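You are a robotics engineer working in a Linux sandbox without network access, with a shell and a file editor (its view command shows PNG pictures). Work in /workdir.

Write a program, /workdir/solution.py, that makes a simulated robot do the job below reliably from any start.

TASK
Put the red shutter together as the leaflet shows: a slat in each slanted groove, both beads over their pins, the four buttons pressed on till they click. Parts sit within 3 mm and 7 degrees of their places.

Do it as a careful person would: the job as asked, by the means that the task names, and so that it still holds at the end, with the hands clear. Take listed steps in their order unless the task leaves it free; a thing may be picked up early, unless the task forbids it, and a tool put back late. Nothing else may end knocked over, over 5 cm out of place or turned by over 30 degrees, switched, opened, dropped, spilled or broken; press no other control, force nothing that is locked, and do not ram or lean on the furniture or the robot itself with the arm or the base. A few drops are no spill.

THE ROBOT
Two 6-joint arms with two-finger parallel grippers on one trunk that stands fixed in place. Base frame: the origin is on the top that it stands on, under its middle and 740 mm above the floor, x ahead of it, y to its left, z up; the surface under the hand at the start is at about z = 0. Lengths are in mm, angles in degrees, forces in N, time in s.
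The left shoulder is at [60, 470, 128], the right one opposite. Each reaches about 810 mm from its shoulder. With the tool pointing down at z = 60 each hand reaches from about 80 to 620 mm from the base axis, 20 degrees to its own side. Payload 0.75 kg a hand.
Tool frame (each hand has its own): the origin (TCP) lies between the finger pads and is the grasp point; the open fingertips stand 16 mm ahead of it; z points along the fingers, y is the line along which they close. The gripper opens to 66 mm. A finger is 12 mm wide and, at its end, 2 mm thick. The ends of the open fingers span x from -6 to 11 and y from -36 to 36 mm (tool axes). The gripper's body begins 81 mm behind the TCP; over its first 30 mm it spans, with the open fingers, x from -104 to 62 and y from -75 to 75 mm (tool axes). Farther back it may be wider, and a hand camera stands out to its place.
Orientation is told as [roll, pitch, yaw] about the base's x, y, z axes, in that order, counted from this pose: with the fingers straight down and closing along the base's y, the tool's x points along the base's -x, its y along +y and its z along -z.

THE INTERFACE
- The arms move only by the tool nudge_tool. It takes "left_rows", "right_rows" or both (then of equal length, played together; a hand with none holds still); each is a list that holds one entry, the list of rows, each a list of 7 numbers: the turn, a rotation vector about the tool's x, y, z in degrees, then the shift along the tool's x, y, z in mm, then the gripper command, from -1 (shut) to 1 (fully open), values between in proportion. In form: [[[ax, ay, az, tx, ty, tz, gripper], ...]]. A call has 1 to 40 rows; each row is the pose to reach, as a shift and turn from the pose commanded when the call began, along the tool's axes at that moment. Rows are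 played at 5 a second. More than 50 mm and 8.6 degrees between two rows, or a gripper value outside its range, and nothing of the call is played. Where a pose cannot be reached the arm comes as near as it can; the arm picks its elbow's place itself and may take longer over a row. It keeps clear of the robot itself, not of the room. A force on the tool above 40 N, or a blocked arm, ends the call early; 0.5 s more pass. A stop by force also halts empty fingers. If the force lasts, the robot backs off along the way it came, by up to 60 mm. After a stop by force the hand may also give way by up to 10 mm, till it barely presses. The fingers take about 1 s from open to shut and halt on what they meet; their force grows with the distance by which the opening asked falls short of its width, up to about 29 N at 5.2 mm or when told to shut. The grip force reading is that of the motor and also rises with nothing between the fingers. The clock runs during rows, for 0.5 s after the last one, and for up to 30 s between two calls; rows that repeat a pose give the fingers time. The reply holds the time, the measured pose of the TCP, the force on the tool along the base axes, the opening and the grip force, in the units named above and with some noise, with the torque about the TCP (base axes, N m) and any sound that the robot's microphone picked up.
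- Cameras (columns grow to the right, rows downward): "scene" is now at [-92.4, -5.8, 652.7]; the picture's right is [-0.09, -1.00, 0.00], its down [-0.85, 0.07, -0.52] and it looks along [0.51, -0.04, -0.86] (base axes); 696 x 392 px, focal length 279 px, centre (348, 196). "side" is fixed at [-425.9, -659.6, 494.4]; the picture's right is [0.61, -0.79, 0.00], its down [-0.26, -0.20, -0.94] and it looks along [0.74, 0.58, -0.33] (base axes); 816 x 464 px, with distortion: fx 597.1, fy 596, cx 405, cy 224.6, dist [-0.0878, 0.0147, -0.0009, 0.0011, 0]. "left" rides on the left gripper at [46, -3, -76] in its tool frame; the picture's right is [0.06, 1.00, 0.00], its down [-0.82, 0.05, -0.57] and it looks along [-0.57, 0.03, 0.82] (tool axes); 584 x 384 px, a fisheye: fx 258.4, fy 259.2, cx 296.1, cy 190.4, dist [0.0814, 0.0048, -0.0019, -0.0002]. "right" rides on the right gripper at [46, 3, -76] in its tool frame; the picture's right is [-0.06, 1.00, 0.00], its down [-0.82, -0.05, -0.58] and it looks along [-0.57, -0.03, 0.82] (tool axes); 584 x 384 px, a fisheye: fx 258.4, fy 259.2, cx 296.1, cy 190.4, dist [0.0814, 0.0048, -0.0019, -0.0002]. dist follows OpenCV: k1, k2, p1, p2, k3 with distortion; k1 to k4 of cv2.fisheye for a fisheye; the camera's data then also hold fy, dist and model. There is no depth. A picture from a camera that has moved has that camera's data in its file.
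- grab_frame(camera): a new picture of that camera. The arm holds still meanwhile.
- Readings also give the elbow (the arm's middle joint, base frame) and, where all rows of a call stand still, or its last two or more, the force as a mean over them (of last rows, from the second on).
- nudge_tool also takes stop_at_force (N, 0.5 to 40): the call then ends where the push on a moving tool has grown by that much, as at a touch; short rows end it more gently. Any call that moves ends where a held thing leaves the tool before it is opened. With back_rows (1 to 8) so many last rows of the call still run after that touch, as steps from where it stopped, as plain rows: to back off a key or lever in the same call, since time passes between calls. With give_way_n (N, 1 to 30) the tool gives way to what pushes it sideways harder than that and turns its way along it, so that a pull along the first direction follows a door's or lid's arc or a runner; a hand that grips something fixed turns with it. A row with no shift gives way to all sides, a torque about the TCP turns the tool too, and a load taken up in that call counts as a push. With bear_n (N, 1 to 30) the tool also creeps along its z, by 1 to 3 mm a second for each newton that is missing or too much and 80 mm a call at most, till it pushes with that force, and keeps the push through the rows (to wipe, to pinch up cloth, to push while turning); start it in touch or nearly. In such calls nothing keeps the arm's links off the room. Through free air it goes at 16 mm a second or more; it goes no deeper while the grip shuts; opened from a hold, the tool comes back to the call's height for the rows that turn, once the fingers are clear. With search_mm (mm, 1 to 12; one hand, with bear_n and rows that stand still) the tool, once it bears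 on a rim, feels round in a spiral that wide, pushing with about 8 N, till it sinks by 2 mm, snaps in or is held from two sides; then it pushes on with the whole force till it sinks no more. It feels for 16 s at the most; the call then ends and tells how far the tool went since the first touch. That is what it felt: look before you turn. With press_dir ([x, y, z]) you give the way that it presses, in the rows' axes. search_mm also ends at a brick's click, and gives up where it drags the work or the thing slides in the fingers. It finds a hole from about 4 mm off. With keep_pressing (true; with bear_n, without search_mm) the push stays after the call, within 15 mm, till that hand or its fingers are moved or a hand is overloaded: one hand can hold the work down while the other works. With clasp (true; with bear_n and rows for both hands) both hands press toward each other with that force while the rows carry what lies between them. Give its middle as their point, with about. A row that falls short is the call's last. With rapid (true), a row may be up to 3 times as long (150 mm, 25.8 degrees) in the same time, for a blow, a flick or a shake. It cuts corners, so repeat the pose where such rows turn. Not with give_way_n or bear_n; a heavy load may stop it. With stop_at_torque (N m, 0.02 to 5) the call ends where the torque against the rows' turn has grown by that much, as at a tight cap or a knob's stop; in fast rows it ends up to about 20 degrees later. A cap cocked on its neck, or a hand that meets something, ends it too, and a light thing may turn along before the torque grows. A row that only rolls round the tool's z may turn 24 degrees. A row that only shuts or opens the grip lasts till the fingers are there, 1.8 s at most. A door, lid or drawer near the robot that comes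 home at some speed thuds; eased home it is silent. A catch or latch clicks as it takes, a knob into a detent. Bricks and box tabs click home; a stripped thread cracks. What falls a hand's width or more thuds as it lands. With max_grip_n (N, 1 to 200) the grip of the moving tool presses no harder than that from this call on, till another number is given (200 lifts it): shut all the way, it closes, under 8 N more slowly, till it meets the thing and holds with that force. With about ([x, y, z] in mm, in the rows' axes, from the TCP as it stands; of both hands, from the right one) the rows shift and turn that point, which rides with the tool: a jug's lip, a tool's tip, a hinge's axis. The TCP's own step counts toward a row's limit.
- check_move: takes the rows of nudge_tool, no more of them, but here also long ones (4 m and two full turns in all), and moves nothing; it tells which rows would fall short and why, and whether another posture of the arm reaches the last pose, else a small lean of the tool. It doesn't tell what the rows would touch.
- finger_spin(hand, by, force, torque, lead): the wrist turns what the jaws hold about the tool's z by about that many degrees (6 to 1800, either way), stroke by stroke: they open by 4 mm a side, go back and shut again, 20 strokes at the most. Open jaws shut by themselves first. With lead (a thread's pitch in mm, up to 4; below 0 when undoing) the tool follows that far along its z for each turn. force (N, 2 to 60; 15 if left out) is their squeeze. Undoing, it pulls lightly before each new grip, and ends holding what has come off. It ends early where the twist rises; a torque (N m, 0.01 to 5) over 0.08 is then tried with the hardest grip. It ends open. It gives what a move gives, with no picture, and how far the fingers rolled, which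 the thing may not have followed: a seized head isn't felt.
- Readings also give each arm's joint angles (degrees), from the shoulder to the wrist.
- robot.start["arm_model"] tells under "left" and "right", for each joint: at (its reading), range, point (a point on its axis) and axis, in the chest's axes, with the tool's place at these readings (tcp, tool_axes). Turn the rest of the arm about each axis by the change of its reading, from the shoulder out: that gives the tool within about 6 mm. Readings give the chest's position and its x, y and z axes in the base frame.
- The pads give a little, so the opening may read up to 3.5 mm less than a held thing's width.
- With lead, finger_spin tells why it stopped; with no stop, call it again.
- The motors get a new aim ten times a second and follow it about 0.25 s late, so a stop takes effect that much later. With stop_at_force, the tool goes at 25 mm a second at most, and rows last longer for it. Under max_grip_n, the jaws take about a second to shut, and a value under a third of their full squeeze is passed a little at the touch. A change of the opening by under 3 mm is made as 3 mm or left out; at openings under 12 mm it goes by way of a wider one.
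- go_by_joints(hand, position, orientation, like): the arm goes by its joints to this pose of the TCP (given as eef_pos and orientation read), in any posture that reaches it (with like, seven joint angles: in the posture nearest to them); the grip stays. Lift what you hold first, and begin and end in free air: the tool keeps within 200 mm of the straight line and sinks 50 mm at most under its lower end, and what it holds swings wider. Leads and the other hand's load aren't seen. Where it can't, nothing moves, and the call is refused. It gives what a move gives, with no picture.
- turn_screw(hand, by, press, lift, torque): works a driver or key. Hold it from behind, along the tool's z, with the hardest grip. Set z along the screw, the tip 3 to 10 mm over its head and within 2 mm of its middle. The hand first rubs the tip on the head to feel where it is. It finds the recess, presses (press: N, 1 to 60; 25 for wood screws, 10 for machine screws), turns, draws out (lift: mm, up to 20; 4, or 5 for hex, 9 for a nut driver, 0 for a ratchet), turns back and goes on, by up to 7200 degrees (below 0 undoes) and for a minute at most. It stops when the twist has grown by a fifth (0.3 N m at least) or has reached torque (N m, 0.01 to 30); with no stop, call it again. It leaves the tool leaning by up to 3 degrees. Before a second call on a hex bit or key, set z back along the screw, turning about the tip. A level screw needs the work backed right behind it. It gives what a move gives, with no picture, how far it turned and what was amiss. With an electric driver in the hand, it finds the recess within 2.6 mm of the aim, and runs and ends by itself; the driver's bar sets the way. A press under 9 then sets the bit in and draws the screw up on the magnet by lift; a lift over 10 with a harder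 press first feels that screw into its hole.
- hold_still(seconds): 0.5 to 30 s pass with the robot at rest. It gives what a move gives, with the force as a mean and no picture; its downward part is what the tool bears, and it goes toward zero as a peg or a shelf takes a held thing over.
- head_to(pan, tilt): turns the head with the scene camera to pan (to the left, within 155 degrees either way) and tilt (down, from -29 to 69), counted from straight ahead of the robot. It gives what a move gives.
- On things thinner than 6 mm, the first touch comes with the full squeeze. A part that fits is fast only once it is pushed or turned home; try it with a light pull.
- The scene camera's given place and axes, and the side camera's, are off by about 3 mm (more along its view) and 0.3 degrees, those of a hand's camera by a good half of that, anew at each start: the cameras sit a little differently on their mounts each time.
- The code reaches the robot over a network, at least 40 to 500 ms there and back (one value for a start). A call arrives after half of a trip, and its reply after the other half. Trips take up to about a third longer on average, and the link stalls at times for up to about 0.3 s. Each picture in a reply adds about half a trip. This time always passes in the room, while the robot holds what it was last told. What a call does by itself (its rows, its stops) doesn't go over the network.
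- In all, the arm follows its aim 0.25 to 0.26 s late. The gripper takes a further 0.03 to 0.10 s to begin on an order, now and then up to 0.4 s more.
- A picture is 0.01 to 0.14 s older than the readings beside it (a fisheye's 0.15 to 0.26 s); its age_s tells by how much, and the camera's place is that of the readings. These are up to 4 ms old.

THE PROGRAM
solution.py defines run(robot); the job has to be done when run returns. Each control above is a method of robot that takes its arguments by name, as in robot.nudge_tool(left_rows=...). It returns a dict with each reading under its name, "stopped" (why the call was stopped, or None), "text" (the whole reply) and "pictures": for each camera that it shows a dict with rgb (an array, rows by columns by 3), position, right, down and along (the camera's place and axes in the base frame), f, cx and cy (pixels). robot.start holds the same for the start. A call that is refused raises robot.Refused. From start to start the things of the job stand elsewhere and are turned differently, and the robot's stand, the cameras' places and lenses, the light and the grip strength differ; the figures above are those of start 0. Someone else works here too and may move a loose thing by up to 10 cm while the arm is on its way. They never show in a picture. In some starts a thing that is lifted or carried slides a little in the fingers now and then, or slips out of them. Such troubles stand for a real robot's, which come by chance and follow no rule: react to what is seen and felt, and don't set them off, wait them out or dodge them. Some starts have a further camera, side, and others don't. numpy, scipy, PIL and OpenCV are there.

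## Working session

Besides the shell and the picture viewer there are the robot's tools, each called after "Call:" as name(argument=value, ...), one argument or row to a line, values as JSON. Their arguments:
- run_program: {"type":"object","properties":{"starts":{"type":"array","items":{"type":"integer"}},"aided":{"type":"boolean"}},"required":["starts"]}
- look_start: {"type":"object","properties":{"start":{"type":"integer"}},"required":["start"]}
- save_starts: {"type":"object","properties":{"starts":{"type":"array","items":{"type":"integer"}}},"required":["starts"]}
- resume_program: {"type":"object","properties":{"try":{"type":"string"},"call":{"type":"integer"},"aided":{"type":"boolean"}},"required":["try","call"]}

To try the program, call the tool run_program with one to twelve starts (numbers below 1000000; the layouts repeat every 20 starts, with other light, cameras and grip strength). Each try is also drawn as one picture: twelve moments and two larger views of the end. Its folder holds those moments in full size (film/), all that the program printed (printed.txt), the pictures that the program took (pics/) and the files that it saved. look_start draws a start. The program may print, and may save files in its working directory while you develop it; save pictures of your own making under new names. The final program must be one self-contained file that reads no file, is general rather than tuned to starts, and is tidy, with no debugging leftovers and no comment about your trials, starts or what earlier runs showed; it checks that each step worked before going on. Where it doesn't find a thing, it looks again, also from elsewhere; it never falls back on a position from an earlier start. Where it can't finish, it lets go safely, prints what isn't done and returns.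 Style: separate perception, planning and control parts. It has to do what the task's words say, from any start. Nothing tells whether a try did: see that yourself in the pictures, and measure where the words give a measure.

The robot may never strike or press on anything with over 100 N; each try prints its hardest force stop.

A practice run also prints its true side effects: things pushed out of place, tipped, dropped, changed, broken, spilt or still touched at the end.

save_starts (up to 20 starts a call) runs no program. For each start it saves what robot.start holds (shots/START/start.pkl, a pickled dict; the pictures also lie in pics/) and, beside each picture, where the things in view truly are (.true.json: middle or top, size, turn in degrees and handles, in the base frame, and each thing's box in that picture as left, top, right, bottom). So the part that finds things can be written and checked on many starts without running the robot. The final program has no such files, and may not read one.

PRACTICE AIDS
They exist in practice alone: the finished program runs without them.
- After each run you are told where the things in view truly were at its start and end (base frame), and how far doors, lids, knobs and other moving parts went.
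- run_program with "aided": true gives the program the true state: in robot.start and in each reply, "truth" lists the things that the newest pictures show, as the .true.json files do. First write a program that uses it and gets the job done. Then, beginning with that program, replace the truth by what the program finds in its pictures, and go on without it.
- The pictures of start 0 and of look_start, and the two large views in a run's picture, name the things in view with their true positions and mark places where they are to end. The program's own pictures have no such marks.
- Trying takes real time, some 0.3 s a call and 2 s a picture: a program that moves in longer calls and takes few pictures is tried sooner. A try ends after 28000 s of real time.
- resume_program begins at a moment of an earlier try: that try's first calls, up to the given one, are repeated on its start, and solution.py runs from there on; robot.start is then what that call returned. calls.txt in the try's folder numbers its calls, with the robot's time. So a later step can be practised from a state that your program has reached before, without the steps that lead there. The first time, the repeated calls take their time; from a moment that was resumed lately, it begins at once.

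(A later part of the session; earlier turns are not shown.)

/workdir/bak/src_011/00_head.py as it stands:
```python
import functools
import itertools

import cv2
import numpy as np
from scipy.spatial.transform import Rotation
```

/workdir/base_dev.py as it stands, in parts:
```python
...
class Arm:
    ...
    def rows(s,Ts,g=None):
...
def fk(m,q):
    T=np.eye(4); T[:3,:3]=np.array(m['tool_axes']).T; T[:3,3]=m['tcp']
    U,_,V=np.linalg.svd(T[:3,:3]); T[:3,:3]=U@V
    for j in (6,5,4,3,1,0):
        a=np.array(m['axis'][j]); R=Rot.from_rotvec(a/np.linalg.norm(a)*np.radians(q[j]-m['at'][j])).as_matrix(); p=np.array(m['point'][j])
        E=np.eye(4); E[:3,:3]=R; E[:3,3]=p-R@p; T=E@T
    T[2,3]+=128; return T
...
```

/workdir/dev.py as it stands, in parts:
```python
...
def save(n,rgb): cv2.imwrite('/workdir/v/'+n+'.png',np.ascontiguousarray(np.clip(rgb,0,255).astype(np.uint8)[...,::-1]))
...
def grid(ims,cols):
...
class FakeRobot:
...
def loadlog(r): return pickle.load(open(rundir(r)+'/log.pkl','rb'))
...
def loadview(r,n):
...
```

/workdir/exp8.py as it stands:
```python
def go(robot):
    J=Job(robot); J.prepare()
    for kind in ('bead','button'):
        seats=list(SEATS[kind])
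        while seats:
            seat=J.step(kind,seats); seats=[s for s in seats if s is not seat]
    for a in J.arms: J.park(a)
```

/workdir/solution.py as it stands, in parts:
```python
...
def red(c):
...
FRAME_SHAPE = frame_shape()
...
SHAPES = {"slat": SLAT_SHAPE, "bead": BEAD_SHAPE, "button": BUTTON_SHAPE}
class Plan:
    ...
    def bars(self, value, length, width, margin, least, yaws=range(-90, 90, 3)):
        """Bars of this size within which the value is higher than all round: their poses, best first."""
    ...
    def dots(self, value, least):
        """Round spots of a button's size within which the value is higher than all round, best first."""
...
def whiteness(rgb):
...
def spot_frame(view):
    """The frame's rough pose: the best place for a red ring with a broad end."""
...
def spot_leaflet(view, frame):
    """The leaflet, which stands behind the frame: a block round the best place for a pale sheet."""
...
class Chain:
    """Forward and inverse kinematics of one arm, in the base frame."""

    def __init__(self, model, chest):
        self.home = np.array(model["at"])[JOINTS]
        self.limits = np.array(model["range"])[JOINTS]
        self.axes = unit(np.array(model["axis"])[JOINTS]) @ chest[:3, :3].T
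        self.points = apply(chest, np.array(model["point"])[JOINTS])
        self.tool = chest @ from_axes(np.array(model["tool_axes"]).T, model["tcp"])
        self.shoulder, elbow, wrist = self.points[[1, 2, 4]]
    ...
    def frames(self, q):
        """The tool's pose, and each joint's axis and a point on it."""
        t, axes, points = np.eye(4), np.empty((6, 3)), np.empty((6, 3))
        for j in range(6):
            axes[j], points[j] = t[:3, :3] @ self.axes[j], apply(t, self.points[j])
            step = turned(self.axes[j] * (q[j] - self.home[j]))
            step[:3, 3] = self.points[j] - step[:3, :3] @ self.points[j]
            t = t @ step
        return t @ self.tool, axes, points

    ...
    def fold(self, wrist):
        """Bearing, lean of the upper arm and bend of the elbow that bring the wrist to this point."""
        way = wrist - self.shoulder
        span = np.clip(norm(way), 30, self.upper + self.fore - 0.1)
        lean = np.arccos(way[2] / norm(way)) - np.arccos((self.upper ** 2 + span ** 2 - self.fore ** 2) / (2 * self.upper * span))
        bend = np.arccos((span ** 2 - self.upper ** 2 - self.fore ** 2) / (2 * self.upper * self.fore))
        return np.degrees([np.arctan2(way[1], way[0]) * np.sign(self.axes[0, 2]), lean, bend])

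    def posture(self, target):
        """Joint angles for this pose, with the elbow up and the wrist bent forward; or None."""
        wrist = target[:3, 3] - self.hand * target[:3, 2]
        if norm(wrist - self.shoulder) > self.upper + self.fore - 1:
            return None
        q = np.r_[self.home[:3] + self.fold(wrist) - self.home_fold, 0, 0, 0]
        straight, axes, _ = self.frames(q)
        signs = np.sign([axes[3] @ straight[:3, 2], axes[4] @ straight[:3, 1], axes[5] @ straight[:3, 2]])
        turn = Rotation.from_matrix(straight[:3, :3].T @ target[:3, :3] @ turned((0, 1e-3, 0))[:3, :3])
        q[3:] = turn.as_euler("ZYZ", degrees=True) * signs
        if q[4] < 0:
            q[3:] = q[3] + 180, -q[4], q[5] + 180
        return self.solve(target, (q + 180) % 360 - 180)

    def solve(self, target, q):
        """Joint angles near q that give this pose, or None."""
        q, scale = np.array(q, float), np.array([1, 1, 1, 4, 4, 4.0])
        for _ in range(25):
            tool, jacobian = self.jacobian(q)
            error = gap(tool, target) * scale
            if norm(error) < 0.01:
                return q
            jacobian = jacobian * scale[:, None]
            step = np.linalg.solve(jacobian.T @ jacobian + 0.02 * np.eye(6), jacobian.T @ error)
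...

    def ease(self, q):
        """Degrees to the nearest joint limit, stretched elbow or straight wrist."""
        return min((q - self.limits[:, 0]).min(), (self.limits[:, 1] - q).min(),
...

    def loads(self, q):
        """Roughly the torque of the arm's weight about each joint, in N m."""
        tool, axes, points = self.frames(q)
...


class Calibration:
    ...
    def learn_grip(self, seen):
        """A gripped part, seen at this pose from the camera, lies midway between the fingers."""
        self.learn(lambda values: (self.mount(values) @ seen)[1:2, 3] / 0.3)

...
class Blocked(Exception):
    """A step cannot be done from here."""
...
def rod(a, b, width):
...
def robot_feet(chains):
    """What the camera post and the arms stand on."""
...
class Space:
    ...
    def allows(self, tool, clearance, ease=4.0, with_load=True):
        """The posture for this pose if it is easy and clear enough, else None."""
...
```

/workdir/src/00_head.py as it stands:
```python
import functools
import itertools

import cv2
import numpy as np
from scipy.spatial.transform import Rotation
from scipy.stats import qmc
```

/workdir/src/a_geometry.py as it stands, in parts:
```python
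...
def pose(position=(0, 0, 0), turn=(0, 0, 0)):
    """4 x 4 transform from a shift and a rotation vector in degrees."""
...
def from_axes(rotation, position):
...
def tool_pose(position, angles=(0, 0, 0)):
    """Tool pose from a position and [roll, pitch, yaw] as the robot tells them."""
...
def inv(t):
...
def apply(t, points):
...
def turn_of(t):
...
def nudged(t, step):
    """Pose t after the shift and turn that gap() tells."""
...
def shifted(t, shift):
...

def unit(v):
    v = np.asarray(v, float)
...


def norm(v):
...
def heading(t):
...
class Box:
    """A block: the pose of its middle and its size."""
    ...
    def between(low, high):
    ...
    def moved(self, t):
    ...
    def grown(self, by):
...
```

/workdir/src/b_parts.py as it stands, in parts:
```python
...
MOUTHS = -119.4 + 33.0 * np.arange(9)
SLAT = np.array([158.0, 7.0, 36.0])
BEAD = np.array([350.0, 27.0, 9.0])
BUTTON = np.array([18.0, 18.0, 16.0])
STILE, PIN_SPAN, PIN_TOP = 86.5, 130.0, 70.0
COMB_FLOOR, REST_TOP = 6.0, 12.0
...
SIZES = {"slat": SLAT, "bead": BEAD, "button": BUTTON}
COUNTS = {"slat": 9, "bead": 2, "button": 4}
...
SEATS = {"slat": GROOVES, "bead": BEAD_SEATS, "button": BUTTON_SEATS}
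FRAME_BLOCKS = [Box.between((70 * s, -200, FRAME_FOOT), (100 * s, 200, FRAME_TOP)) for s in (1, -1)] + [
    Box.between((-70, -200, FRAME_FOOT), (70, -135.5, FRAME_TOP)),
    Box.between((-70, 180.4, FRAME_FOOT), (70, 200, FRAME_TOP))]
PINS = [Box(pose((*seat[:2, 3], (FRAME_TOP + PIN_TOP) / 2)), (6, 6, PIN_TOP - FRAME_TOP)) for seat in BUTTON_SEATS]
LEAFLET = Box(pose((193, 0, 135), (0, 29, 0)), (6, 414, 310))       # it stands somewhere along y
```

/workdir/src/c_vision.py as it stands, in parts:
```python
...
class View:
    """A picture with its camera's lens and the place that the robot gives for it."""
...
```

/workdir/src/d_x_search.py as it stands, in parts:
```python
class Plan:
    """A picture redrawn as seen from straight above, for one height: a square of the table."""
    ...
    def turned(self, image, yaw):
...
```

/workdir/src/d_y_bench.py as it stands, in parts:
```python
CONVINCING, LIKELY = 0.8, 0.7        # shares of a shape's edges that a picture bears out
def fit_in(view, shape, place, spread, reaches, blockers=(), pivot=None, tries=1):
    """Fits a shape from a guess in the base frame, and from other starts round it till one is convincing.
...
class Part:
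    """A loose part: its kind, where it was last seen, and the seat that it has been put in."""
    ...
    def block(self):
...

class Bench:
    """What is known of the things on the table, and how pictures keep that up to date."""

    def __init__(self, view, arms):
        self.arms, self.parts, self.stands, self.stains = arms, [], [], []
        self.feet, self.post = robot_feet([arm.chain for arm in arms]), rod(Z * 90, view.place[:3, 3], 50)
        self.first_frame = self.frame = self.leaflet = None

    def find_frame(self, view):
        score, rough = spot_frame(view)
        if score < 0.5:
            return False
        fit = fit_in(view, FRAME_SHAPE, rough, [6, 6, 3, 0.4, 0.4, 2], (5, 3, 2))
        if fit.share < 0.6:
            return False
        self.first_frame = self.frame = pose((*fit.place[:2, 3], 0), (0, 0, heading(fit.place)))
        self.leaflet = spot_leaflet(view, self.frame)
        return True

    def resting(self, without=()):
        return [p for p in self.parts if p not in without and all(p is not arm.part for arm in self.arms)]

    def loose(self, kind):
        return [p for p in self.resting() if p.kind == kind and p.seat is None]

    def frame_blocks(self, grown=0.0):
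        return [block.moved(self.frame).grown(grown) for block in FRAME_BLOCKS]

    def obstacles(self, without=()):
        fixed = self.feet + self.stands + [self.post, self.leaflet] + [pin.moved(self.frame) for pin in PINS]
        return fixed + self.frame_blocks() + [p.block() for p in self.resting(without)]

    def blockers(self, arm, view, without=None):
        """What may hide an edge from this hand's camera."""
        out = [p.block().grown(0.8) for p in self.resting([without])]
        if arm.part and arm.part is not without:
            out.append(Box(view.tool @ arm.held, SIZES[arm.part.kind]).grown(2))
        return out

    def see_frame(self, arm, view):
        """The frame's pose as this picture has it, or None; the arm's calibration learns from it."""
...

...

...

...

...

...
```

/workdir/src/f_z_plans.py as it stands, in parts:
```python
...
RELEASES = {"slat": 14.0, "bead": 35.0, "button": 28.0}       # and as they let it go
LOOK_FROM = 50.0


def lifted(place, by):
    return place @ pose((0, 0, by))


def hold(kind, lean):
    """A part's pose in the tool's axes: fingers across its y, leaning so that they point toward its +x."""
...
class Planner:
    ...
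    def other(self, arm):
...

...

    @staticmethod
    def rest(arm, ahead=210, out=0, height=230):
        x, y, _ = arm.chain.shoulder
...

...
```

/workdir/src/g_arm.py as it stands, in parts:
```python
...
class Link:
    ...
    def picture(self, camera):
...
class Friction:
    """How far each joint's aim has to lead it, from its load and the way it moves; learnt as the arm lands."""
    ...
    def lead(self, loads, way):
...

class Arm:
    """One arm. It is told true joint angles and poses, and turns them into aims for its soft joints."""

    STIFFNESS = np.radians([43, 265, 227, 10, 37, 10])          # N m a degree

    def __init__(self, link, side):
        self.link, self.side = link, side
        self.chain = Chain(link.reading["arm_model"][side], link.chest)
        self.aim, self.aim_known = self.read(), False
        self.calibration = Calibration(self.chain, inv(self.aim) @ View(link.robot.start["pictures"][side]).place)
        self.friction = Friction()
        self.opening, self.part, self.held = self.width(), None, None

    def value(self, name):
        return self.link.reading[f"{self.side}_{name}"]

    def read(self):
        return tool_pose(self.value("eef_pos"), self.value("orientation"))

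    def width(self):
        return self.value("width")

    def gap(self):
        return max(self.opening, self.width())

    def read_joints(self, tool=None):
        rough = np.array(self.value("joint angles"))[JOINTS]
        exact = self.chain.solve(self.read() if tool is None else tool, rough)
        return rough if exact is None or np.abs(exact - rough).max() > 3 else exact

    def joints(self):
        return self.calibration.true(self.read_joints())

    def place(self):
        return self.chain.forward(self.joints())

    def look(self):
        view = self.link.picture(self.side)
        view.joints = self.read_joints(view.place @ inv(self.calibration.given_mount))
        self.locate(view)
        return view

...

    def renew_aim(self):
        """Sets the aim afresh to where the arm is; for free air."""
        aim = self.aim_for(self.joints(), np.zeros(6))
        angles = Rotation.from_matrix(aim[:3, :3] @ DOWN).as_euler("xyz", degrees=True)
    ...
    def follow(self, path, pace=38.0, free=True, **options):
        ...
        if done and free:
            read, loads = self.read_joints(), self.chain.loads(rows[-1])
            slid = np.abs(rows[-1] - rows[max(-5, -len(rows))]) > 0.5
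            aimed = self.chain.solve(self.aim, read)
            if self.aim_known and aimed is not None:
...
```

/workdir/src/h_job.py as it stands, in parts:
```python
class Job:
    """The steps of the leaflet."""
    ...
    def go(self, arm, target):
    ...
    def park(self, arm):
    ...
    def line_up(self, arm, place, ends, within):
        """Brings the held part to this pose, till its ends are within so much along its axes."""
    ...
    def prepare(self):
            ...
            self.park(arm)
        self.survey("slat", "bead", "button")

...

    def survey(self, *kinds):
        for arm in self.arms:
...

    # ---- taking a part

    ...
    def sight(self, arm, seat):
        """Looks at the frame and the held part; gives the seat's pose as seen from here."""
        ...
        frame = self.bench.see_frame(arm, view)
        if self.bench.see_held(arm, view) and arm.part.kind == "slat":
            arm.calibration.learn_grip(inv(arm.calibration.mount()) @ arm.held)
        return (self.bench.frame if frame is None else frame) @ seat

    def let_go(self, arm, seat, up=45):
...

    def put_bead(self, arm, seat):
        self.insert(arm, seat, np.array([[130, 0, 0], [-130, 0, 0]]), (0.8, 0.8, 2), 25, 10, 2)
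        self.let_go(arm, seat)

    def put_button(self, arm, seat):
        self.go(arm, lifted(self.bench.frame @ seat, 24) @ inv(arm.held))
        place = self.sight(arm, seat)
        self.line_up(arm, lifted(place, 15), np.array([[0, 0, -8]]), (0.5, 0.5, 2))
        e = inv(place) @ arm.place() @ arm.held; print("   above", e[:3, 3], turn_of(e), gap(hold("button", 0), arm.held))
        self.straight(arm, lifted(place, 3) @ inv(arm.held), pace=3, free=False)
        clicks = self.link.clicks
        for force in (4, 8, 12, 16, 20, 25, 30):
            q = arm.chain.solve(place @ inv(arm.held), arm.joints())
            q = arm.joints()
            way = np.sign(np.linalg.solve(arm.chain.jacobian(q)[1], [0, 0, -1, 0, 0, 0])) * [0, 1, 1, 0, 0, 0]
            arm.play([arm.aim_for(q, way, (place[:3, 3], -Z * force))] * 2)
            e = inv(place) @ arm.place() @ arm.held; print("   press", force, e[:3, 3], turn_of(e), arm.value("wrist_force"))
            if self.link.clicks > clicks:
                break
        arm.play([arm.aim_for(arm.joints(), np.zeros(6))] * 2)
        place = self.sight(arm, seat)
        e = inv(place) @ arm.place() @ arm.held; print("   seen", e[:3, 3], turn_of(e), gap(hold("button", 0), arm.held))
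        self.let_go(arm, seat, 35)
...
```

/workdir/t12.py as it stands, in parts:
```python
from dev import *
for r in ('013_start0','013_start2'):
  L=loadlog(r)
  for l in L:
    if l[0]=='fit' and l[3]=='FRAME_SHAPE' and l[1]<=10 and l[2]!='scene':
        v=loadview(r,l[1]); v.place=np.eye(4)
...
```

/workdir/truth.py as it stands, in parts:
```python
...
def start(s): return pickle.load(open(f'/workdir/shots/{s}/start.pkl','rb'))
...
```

View /workdir/v/a.png

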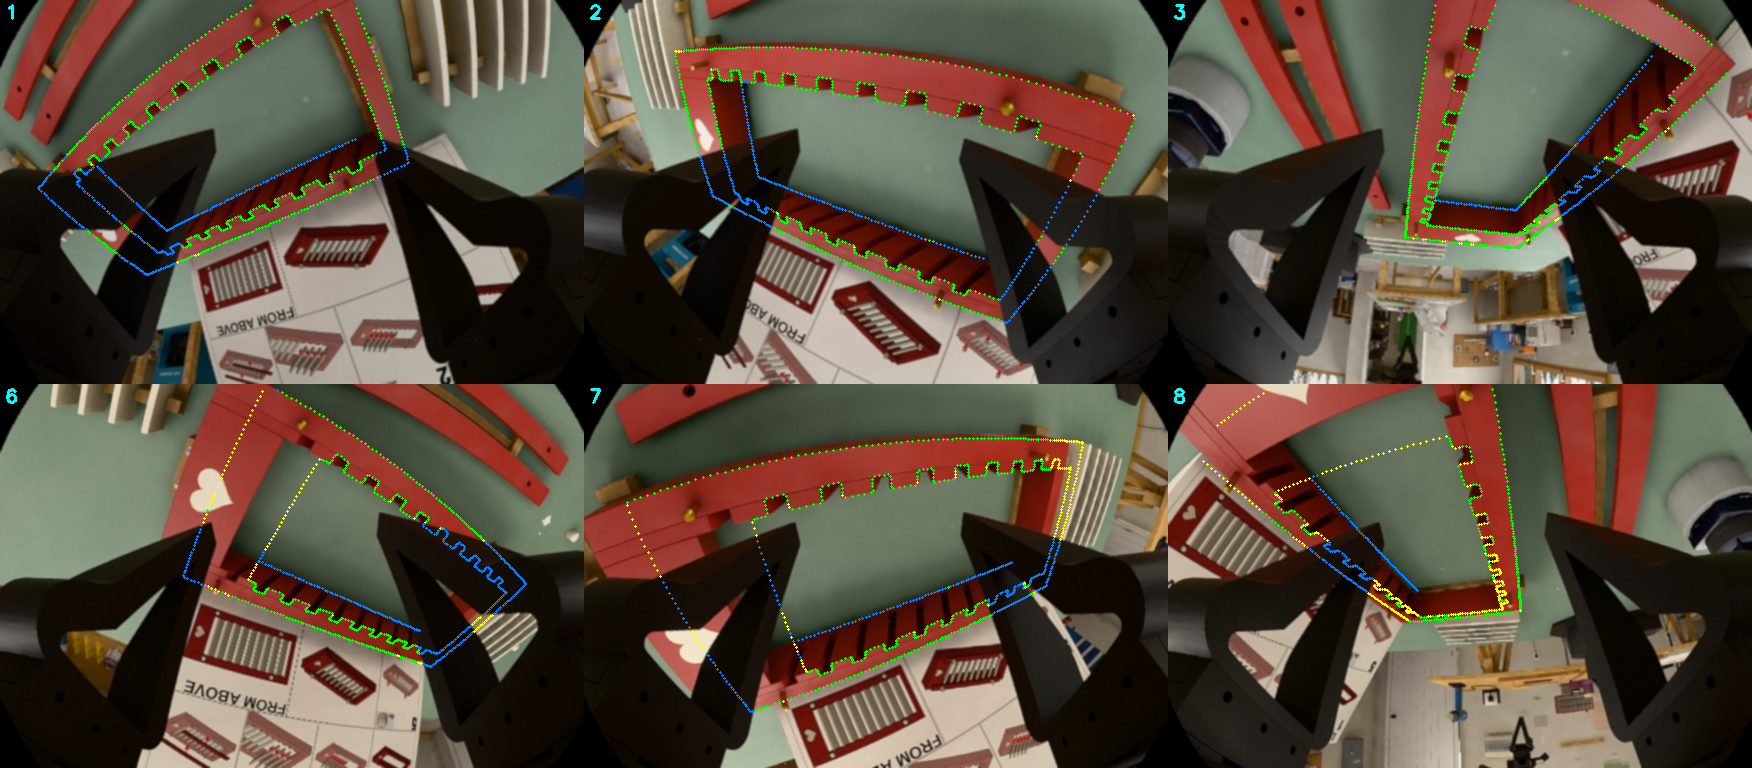

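```bash
cd /workdir
cat > src/e_kinematics.py <<'EOF'

# ============================== planning ==============================

JOINTS = [0, 1, 3, 4, 5, 6]                 # the readings hold a seventh joint that never moves


class Chain:
    """Forward and inverse kinematics of one arm, in the base frame."""

    def __init__(self, model, chest, mount):
        self.home = np.array(model["at"])[JOINTS]
        self.limits = np.array(model["range"])[JOINTS]
        self.axes = unit(np.array(model["axis"])[JOINTS]) @ chest[:3, :3].T
        self.points = apply(chest, np.array(model["point"])[JOINTS])
        self.tool = chest @ from_axes(np.array(model["tool_axes"]).T, model["tcp"])
        self.shoulder, elbow, wrist = self.points[[1, 2, 4]]
        self.upper, self.fore, self.hand = norm(elbow - self.shoulder), norm(wrist - elbow), norm(self.tool[:3, 3] - wrist)
        self.home_fold = self.fold(wrist)
        self.offsets, self.stand, self.mount = np.zeros(6), np.eye(4), mount

    def corrected(self, errors):
        """This arm with errors in its joints' zeros, its camera's seat and its stand."""
        out = copy.copy(self)
        out.offsets, out.mount = errors[:6], self.mount @ pose(errors[6:9], errors[9:12])
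        out.stand = pose(self.shoulder + errors[12:15], errors[15:18]) @ pose(-self.shoulder)
        return out

    def frames(self, q):
        """The tool's pose, and each joint's axis and a point on it."""
        t, axes, points = self.stand, np.empty((6, 3)), np.empty((6, 3))
        for j, angle in enumerate(q + self.offsets - self.home):
            axes[j], points[j] = t[:3, :3] @ self.axes[j], apply(t, self.points[j])
            step = turned(self.axes[j] * angle)
            step[:3, 3] = self.points[j] - step[:3, :3] @ self.points[j]
            t = t @ step
        return t @ self.tool, axes, points

    def forward(self, q):
        return self.frames(q)[0]

    def jacobian(self, q):
        tool, axes, points = self.frames(q)
        return tool, np.vstack([np.radians(np.cross(axes, tool[:3, 3] - points)).T, axes.T])

    def fold(self, wrist):
        """Bearing, lean of the upper arm and bend of the elbow that bring the wrist to this point."""
        way = wrist - self.shoulder
        span = np.clip(norm(way), 30, self.upper + self.fore - 0.1)
        lean = np.arccos(way[2] / norm(way)) - np.arccos((self.upper ** 2 + span ** 2 - self.fore ** 2) / (2 * self.upper * span))
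        bend = np.arccos((span ** 2 - self.upper ** 2 - self.fore ** 2) / (2 * self.upper * self.fore))
        return np.degrees([np.arctan2(way[1], way[0]) * np.sign(self.axes[0, 2]), lean, bend])

    def posture(self, target):
        """Joint angles for this pose, with the elbow up and the wrist bent forward; or None."""
        wrist = apply(inv(self.stand) @ target, -Z * self.hand)
        if norm(wrist - self.shoulder) > self.upper + self.fore - 1:
            return None
        q = np.r_[self.home[:3] + self.fold(wrist) - self.home_fold, 0, 0, 0]
        straight, axes, _ = self.frames(q - self.offsets)
        signs = np.sign([axes[3] @ straight[:3, 2], axes[4] @ straight[:3, 1], axes[5] @ straight[:3, 2]])
        turn = Rotation.from_matrix(straight[:3, :3].T @ target[:3, :3] @ turned((0, 1e-3, 0))[:3, :3])
        q[3:] = turn.as_euler("ZYZ", degrees=True) * signs
        if q[4] < 0:
            q[3:] = q[3] + 180, -q[4], q[5] + 180
        return self.solve(target, (q - self.offsets + 180) % 360 - 180)

    def solve(self, target, q):
        """Joint angles near q that give this pose, or None."""
        q, scale = np.array(q, float), np.array([1, 1, 1, 4, 4, 4.0])
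        for _ in range(25):
            tool, jacobian = self.jacobian(q)
            error = gap(tool, target) * scale
            if norm(error) < 0.01:
                return q
            jacobian = jacobian * scale[:, None]
            step = np.linalg.solve(jacobian.T @ jacobian + 0.02 * np.eye(6), jacobian.T @ error)
            q += step * min(1, 15 / np.abs(step).max())
        return None

    def ease(self, q):
        """Degrees to the nearest joint limit, stretched elbow or straight wrist."""
        return min((q - self.limits[:, 0]).min(), (self.limits[:, 1] - q).min(),
                   q[2] - self.home[2] + self.home_fold[2] - 12, q[4] - 12)

    def loads(self, q):
        """Roughly the torque of the arm's weight about each joint, in N m."""
        tool, axes, points = self.frames(q)
        masses = [(1, 0.8, 0.3 * points[1] + 0.7 * points[2]), (2, 0.6, 0.5 * (points[2] + points[4])),
                  (4, 0.9, 0.5 * (points[4] + tool[:3, 3]))]
        out = np.zeros(6)
        for last, mass, place in masses:
            arms = np.cross(place - points[:last + 1], -Z * mass * 9.81e-3)
            out[:last + 1] += (arms * axes[:last + 1]).sum(1)
        return out


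class Calibration:
    """How the arms truly stand against their readings, and where the frame is: learnt from the hands' pictures."""

    ARM_SPREAD = [2.5] * 6 + [1.5, 1.5, 2, 0.2, 0.2, 0.2] + [1.2, 1.2, 1.2, 0.2, 0.2, 0.01]
    SPREAD = np.array(ARM_SPREAD * 2 + [5, 5, 0.4, 0.03, 0.03, 0.5])
    FLOOR = np.diag([0.35] * 3 + [0.07] * 3) ** 2

    def __init__(self, arms, frame):
        self.arms, self.first_frame = arms, frame
        self.values, self.sightings = np.zeros(len(self.SPREAD)), []

    def chain(self, arm, values):
        return arm.model.corrected(values[18 * self.arms.index(arm):][:18])

    def frame(self, values=None):
        return nudged(self.first_frame, (self.values if values is None else values)[-6:])

    def count(self, arm):
        return sum(sighting[0] is arm for sighting in self.sightings)

    def learn_grip(self, arm, seen):
        """A gripped part, seen at this pose from the camera, lies midway between the fingers."""
        self.learn(arm, lambda values: (self.chain(arm, values).mount @ seen)[1:2, 3] / 0.3)

    def learn_frame(self, arm, joints, fit):
        weight = np.linalg.inv(np.linalg.cholesky(fit.covariance + self.FLOOR))

        def misfit(values):
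            chain = self.chain(arm, values)
            off = inv(chain.forward(joints) @ chain.mount) @ self.frame(values) @ inv(fit.seen)
            return weight @ np.r_[off[:3, 3], turn_of(off)]

        self.learn(arm, misfit)

    def learn(self, arm, misfit):
        self.sightings.append([arm, misfit, None])
        young = self.count(arm) < 5
        for _ in range(3):
            information, pull = np.diag(self.SPREAD ** -2), self.values / self.SPREAD ** 2
            for sighting in self.sightings:
                errors = sighting[1](self.values)
                fresh = young and sighting[0] is arm
                if fresh or sighting[2] is None:
                    steps = 0.01 * np.eye(len(self.values))
                    sighting[2] = np.stack([sighting[1](self.values + step) - errors for step in steps], 1) / 0.01
                trust = 1 if fresh else 1 / (1 + errors @ errors / 60)
                information = information + trust * sighting[2].T @ sighting[2]
                pull = pull + trust * sighting[2].T @ errors
            self.values = self.values - np.linalg.solve(information, pull)
        for each in self.arms:
            each.chain = self.chain(each, self.values)

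EOF
sed -i 's/^import functools/import copy\nimport functools/' src/00_head.py
python - <<'EOF'
p='/workdir/src/g_arm.py'; s=open(p).read()
old=s[s.index("class Arm:"):s.index("    def renew_aim")]
new='''class Arm:
    """One arm: `model` is the arm as its readings tell it, `chain` as it truly is."""

    STIFFNESS = np.radians([43, 265, 227, 10, 37, 10])          # N m a degree

    def __init__(self, link, side):
        self.link, self.side = link, side
        self.aim, self.aim_known = self.read(), False
        mount = inv(self.aim) @ View(link.robot.start["pictures"][side]).place
        self.model = self.chain = Chain(link.reading["arm_model"][side], link.chest, mount)
        self.friction = Friction()
        self.opening, self.part, self.held = self.width(), None, None

    def value(self, name):
        return self.link.reading[f"{self.side}_{name}"]

    def read(self):
        return tool_pose(self.value("eef_pos"), self.value("orientation"))

    def width(self):
        return self.value("width")

    def gap(self):
        return max(self.opening, self.width())

    def joints(self, read=None):
        rough = np.array(self.value("joint angles"))[JOINTS]
        exact = self.model.solve(self.read() if read is None else read, rough)
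        return rough if exact is None or np.abs(exact - rough).max() > 3 else exact

    def place(self):
        return self.chain.forward(self.joints())

    def look(self):
        view = self.link.picture(self.side)
        view.joints = self.joints(view.place @ inv(self.model.mount))
        self.locate(view)
        return view

    def locate(self, view):
        view.tool = self.chain.forward(view.joints)
        view.place = view.tool @ self.chain.mount

    def aim_for(self, q, way=np.zeros(6), push=None):
        """The aim that brings the joints there, moving that way; push is a point and a force to bring to bear on it."""
        aim = q + self.friction.lead(self.model.loads(q), way)
        if push is not None:
            _, axes, points = self.chain.frames(q)
            aim = aim + (np.cross(push[0] - points, push[1]) * axes).sum(1) / 1000 / self.STIFFNESS
        return self.model.forward(aim)

'''
s=s.replace(old,new)
s=s.replace("self.aim_for(self.joints(), np.zeros(6))","self.aim_for(self.joints())")
s=s.replace("read, loads = self.read_joints(), self.chain.loads(rows[-1])","read, loads = self.joints(), self.model.loads(rows[-1])")
s=s.replace("aimed = self.chain.solve(self.aim, read)","aimed = self.model.solve(self.aim, read)")
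open(p,'w').write(s)
EOF
cat > t13.py <<'EOF'
from dev import *
ims=[]
for r,n in (('012_start0',12),('012_start0',13),('013_start2',2),('013_start0',2)):
    v=loadview(r,n); ims.append(cv2.resize(v.rgb,None,fx=1.6,fy=1.6,interpolation=cv2.INTER_CUBIC))
# rectify the jig blocks on plans of several heights
L=loadlog('013_start0'); out=[]
for l in L:
    if l[0]=='fit' and l[3]=='FRAME_SHAPE' and l[11]>.9 and l[10]>500 and l[2]!='scene' and len(out)<6 and l[1] in (1,11,13,35,37,41,44,7):
        v=loadview('013_start0',l[1]); v.place=inv(l[9])
        p=Plan(v,(0,0),520,20,1); im=p.rgb.copy()
        for k in range(-250,251,50): im[260+k,::4]=255; im[::4,260+k]=255
        cv2.putText(im,str(v.place[:3,3].round()),(5,18),0,.6,(0,255,255),2); out.append(im)
save('a',grid(out,3))
EOF
python t13.py
```

```text
(no output)
```

View /workdir/v/a.png

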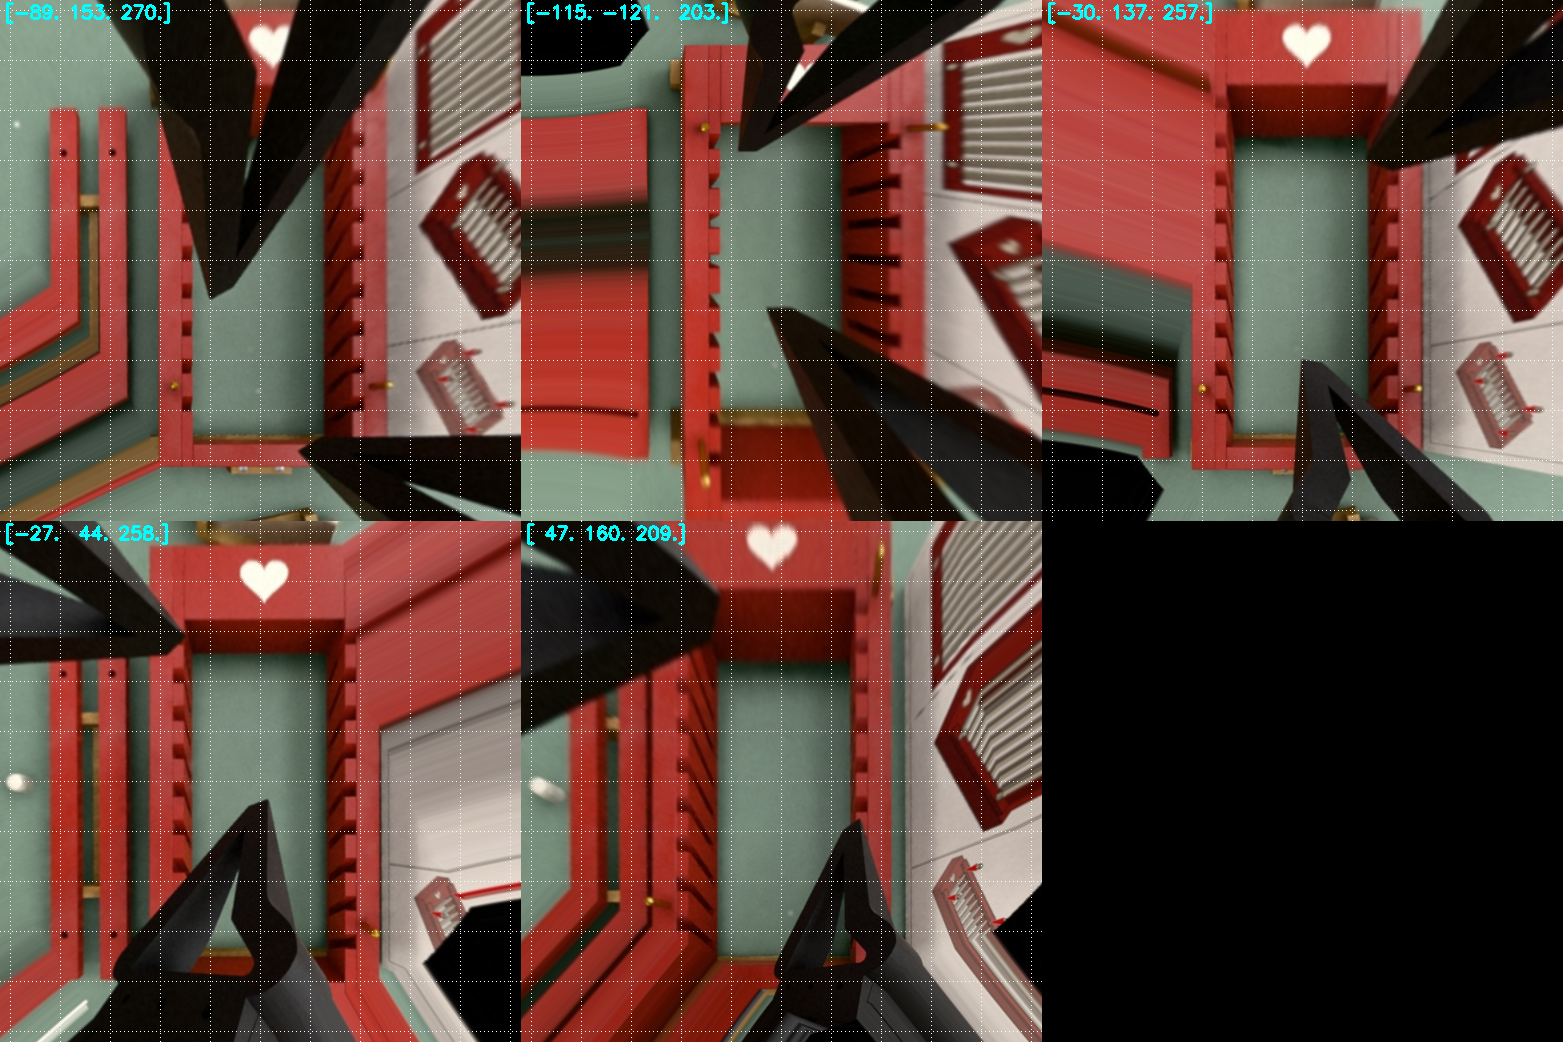

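```bash
cd /workdir && python - <<'EOF'
p='src/b_parts.py'; s=open(p).read()
s=s.replace('''LEAFLET =''','''JIG = [block for s in (1, -1) for block in (Box.between((-113, 166 * s, 0), (113, 200 * s, 27)),
                                            Box.between((-32, 200 * s, 0), (32, 213 * s, 27)))]
STANDS = {"slat": [Box.between((-62, -22, -24), (62, 22, -4))],       # what a part waits on, in its own axes
          "bead": [Box.between((80 * s, -28, -16), (94 * s, 28, -4.5)) for s in (1, -1)], "button": []}
LEAFLET =''')
open(p,'w').write(s)

p='src/d_y_bench.py'; s=open(p).read()
old=s[s.index("class Bench:"):]
new='''class Bench:
    """What is known of the things on the table, and how pictures keep that up to date."""

    def __init__(self, view, arms):
        self.arms, self.parts, self.stands = arms, [], []
        self.feet, self.post = robot_feet([arm.chain for arm in arms]), rod(Z * 90, view.place[:3, 3], 50)
        self.frame = self.leaflet = self.calibration = None

    def find_frame(self, view):
        score, rough = spot_frame(view)
        if score < 0.5:
            return False
        fit = fit_in(view, FRAME_SHAPE, rough, [6, 6, 3, 0.4, 0.4, 2], (5, 3, 2))
        if fit.share < 0.5:
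            return False
        self.frame = pose((*fit.place[:2, 3], 0), (0, 0, heading(fit.place)))
        self.leaflet = spot_leaflet(view, self.frame)
        self.calibration = Calibration(self.arms, self.frame)
        return True

    def resting(self, without=()):
        return [p for p in self.parts if p not in without and all(p is not arm.part for arm in self.arms)]

    def loose(self, kind):
        return [p for p in self.resting() if p.kind == kind and p.seat is None]

    def lacking(self, kind):
        return COUNTS[kind] - sum(part.kind == kind for part in self.parts)

    def frame_blocks(self, grown=0.0):
        return [block.moved(self.frame).grown(grown) for block in FRAME_BLOCKS]

    def obstacles(self, without=()):
        fixed = self.feet + self.stands + [self.post, self.leaflet] + [block.moved(self.frame) for block in PINS + JIG]
        return fixed + self.frame_blocks() + [p.block() for p in self.resting(without)]

    def blockers(self, arm, view, without=None):
        """What may hide an edge from this hand's camera."""
        out = [p.block().grown(0.8) for p in self.resting([without])]
        if arm.part and arm.part is not without:
            out.append(Box(view.tool @ arm.held, SIZES[arm.part.kind]).grown(2))
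        return out

    def see_frame(self, arm, view):
        """The frame's pose as this picture has it, or None; the calibration learns from it."""
        blockers = self.blockers(arm, view)
        if self.calibration.count(arm) < 4:
            fit = fit_in(view, FRAME_SHAPE, self.frame, [5, 5, 5, 3, 3, 3], (30, 22, 15, 10, 6, 4, 3, 2), blockers, view.place, 20)
            fits = [fit_in(view, FRAME_SHAPE, fit.place @ pose(Y * grooves * (MOUTHS[1] - MOUTHS[0])), [5, 5, 5, 3, 3, 3],
                           (6, 4, 3, 2), blockers, view.place) for grooves in (-2, -1, 0, 1, 2)]
            fit = max(fits, key=lambda fit: fit.count)
        else:
            fit = fit_in(view, FRAME_SHAPE, self.frame, [1.5, 1.5, 1.5, 0.4, 0.4, 0.4], (8, 5, 3, 2), blockers, view.place, 12)
        if fit.share < LIKELY or fit.count < 60:
            return None
        self.calibration.learn_frame(arm, view.joints, fit)
        arm.locate(view)
        self.frame = self.calibration.frame()
        return view.place @ fit.seen

    def see_loose(self, arm, view, part):
        """Finds a part near where it was last seen."""
        blockers = self.blockers(arm, view, part) + self.frame_blocks()
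        spread = [5, 5, 1, 0.7, 0.3, 2] if part.kind != "button" else [6, 6, 0.7, 0.3, 0.3, 0.1]
        fit = fit_in(view, SHAPES[part.kind], part.place, spread, (14, 10, 7, 5, 3, 2), blockers, tries=30)
        if fit.share < LIKELY or fit.count < 20:
            return False
        part.place = fit.place
        return True

    def see_held(self, arm, view):
        """Finds how the part sits in the fingers."""
        fit = fit_in(view, SHAPES[arm.part.kind], view.tool @ arm.held, [3, 1.5, 3, 0.2, 2.5, 0.5], (14, 10, 7, 5, 3, 2),
                     pivot=view.tool, tries=40)
        if fit.share < LIKELY or fit.count < 20:
            return False
        if arm.part.kind == "slat":
            self.calibration.learn_grip(arm, fit.seen)
        arm.held = arm.chain.mount @ fit.seen
        return True

    def see_seated(self, arm, view, part, seat):
        """The part's pose in the axes of the seat that it should be in, or None."""
        frame = self.see_frame(arm, view)
        target = (self.frame if frame is None else frame) @ seat
        fit = fit_in(view, SHAPES[part.kind], target, [1, 1, 4, 1, 1, 0.3], (10, 7, 5, 3, 2),
                     self.blockers(arm, view, part) + self.frame_blocks(-1)[2:], tries=20)
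        return inv(target) @ fit.place if fit.share > LIKELY and fit.count > 20 else None

    def spot(self, view, kind, middle, side, step):
        """Rough poses, best first, of what looks like a loose part in a square of the table."""
        ignored = [self.leaflet, Box.between((-104, -204, 0), (104, 204, PIN_TOP)).moved(self.frame)] + self.feet
        if kind == "slat":
            plan = Plan(view, middle, side, COMB_FLOOR + SLAT[2], step, ignored)
            found = plan.bars(whiteness(plan.rgb), SLAT[0], SLAT[1], 5, 0.22)
        elif kind == "bead":
            plan = Plan(view, middle, side, REST_TOP + BEAD[2], step, ignored)
            found = plan.bars(red(plan.rgb), BEAD[0], BEAD[1], 11, 0.6)
        else:
            plan = Plan(view, middle, side, 10, step, ignored + [p.block().grown(5) for p in self.loose("slat")])
            found = [(score, shifted(place, Z * (BUTTON[2] - 10))) for score, place in plan.dots(whiteness(plan.rgb), 0.3)]
        return [Part(kind, lifted(place, -SIZES[kind][2] / 2)) for _, place in found]

    def is_new(self, part):
        return all(p.block().distance(part.place[:3, 3]) > 8 for p in self.resting())

    def hints(self, view, kind):
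        """What the scene camera takes for loose parts that are not known yet."""
        fit = fit_in(view, FRAME_SHAPE, self.frame, [4, 4, 4, 0.4, 0.4, 0.4], (5, 3, 2),
                     [p.block() for p in self.resting() if p.seat is not None], view.place)
        if fit.share > 0.5:
            view.place = self.frame @ inv(fit.seen)
        found = self.spot(view, kind, (250, 0), 1200, 3 if kind == "bead" else 2)
        return [part for part in found if -150 < part.place[0, 3] < 700]

    def find(self, arm, view, kind, near):
        """Adds the parts of this kind that a hand's picture shows near a place."""
        for part in self.spot(view, kind, near, 640 if kind == "bead" else 460, 1.5)[:10]:
            if self.lacking(kind) and self.is_new(part) and self.see_loose(arm, view, part) and self.is_new(part):
                self.parts.append(part)
                self.stands += [block.moved(part.place) for block in STANDS[kind]]

'''
s=s.replace(old,new)
open(p,'w').write(s)

p='src/f_z_plans.py'; s=open(p).read()
s=s.replace('''def lifted(place, by):
    return place @ pose((0, 0, by))


''','')
s=s.replace('''    @staticmethod
    def merit(''','''    def viewpoint(self, point, across):
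        """An arm and a posture from which its camera sees this point, with the fingers' line near that direction."""
        arms = sorted(self.bench.arms, key=lambda arm: norm(arm.chain.shoulder - point))
        spaces = [self.space(arm, WIDE, alone=True) for arm in arms]
        for lean, distance in ((0, 190), (18, 190), (0, 140), (35, 170), (50, 150)):
            for arm, space in zip(arms, spaces):
                options = []
                for bearing, spin in itertools.product(range(0, 360 if lean else 1, 45), range(0, 360, 30)):
                    tool = pose(point, lean * turned((0, 0, bearing))[:3, 0]) @ tool_pose((0, 0, 0), (0, 0, spin)) @ pose((10, 0, -distance))
                    q = space.allows(tool, 25, 8)
                    if q is not None:
                        options.append((100 * abs(tool[:3, 1] @ across) - abs(q[5]) / 10, q))
                if options:
                    return arm, max(options, key=lambda option: option[0])[1]
        raise Blocked("no arm can look there")

    @staticmethod
    def merit(''')
s=s.replace("LOOK_FROM = 50.0","LOOK_FROM, WIDE = 50.0, 66.0")
open(p,'w').write(s)
p='src/a_geometry.py'; s=open(p).read()
s=s.replace('''def unit(v):''','''def lifted(place, by):
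    return place @ pose((0, 0, by))


def unit(v):''')
open(p,'w').write(s)

p='src/h_job.py'; s=open(p).read()
old=s[s.index("    def survey(self"):s.index("    # ---- taking a part")]
new='''    def search(self, *kinds):
        """Looks for the parts that are not accounted for: with the scene camera, then closely with a hand's."""
        for arm in self.arms:
            self.park(arm)
        scene = self.link.picture("scene")
        for kind in kinds:
            visited = []
            for hint in self.bench.hints(scene, kind):
                point = hint.place[:3, 3]
                if self.bench.lacking(kind) and self.bench.is_new(hint) and all(norm(point - p) > 50 for p in visited):
                    visited.append(point)
                    self.look_for(kind, point, hint.place[:3, 0 if kind == "bead" else 1])
                    print("look", kind, point, self.bench.lacking(kind))

    def look_for(self, kind, point, across):
        try:
            arm, posture = self.planner.viewpoint(point, across)
            self.park(self.planner.other(arm))
            arm.opening = WIDE
            self.go(arm, posture)
        except Blocked:
            return
        self.bench.find(arm, arm.look(), kind, point)

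'''
s=s.replace(old,new)
s=s.replace('self.survey("slat", "bead", "button")','self.search("slat", "bead", "button")')
s=s.replace('''        if self.bench.see_held(arm, view) and arm.part.kind == "slat":
            arm.calibration.learn_grip(inv(arm.calibration.mount()) @ arm.held)
''','''        self.bench.see_held(arm, view)
''')
s=s.replace("arm.aim_for(arm.joints(), np.zeros(6))","arm.aim_for(arm.joints())")
old=s[s.index("    def put_bead("):s.index("    def put_button(")]
new='''    def put_bead(self, arm, seat):
        ends = np.array([[130, 0, 0], [-130, 0, 0]])
        for attempt in range(5):
            aside = pose((-np.sign(seat[0, 3]) * 50, 0, 36))
            self.go(arm, self.bench.frame @ aside @ seat @ inv(arm.held))
            place = self.sight(arm, seat)
            self.straight(arm, lifted(place, 34) @ inv(arm.held), lifted(place, 26) @ inv(arm.held))
            self.line_up(arm, lifted(place, 26), ends, (0.7, 0.7, 2))
            e = inv(place) @ arm.place() @ arm.held; print("   above", e[:3, 3], turn_of(e), gap(hold(arm.part.kind, 0), arm.held))
            self.straight(arm, lifted(place, 13) @ inv(arm.held), pace=4, free=False)
            e = inv(place) @ arm.place() @ arm.held; print("   read", e[:3, 3], turn_of(e), arm.value("wrist_force"))
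            self.bench.see_held(arm, arm.look())
            heights = apply(inv(place) @ arm.place() @ arm.held, ends)[:, 2]
            e = inv(place) @ arm.place() @ arm.held; print("   seen", e[:3, 3], turn_of(e), heights)
            if heights.max() < 17:
                self.straight(arm, lifted(place, 2) @ inv(arm.held), pace=5, free=False)
                e = inv(place) @ arm.place() @ arm.held; print("   low", e[:3, 3], turn_of(e), arm.value("wrist_force"))
                return self.let_go(arm, seat)
            self.straight(arm, shifted(arm.place(), Z * 22), free=False)
        raise Blocked("the bead does not go over its pins")

'''
s=s.replace(old,new)
open(p,'w').write(s)
EOF
cat src/*.py hooks.py exp8.py > solution.py; python -c "
from dev import *
import time
J=Job(FakeRobot(0)); v=View(J.link.reading['pictures']['scene']); J.bench.find_frame(v)
for k in SEATS:
    t=time.time(); H=J.bench.hints(v,k); print(k,time.time()-t,[h.place[:2,3].round() for h in H][:14])
    t=time.time(); print(J.planner.viewpoint(H[0].place[:3,3],Y),time.time()-t)
"
```

```text
slat 2.7217366695404053 [array([ 397., -276.]), array([ 409., -308.]), array([ 383., -245.]), array([400., 332.]), array([414., 399.]), array([409., 365.]), array([393., 299.]), array([424., 433.]), array([ 420., -342.]), array([-84., 598.]), array([ 262., -583.]), array([ -68., -572.]), array([ 495., -257.]), array([ 225., -591.])]
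(<dev.Arm object at 0x7f669b0691d0>, array([30.73,  4.  , 87.83,  0.03, 88.22, 30.69])) 0.019524097442626953
bead 1.2802691459655762 [array([238.,  39.]), array([193.,  39.])]
(<dev.Arm object at 0x7f667faac980>, array([68.69, 21.03, 65.25,  0.04, 93.74, 68.64])) 0.027130603790283203
button 1.5627634525299072 [array([140.,  16.]), array([ 140., -340.]), array([ 84., -62.]), array([200., 276.]), array([192., 252.])]
(<dev.Arm object at 0x7f667faac980>, array([81.22, 20.2 , 68.16,  0.05, 91.66, 81.17])) 0.01830887794494629
```

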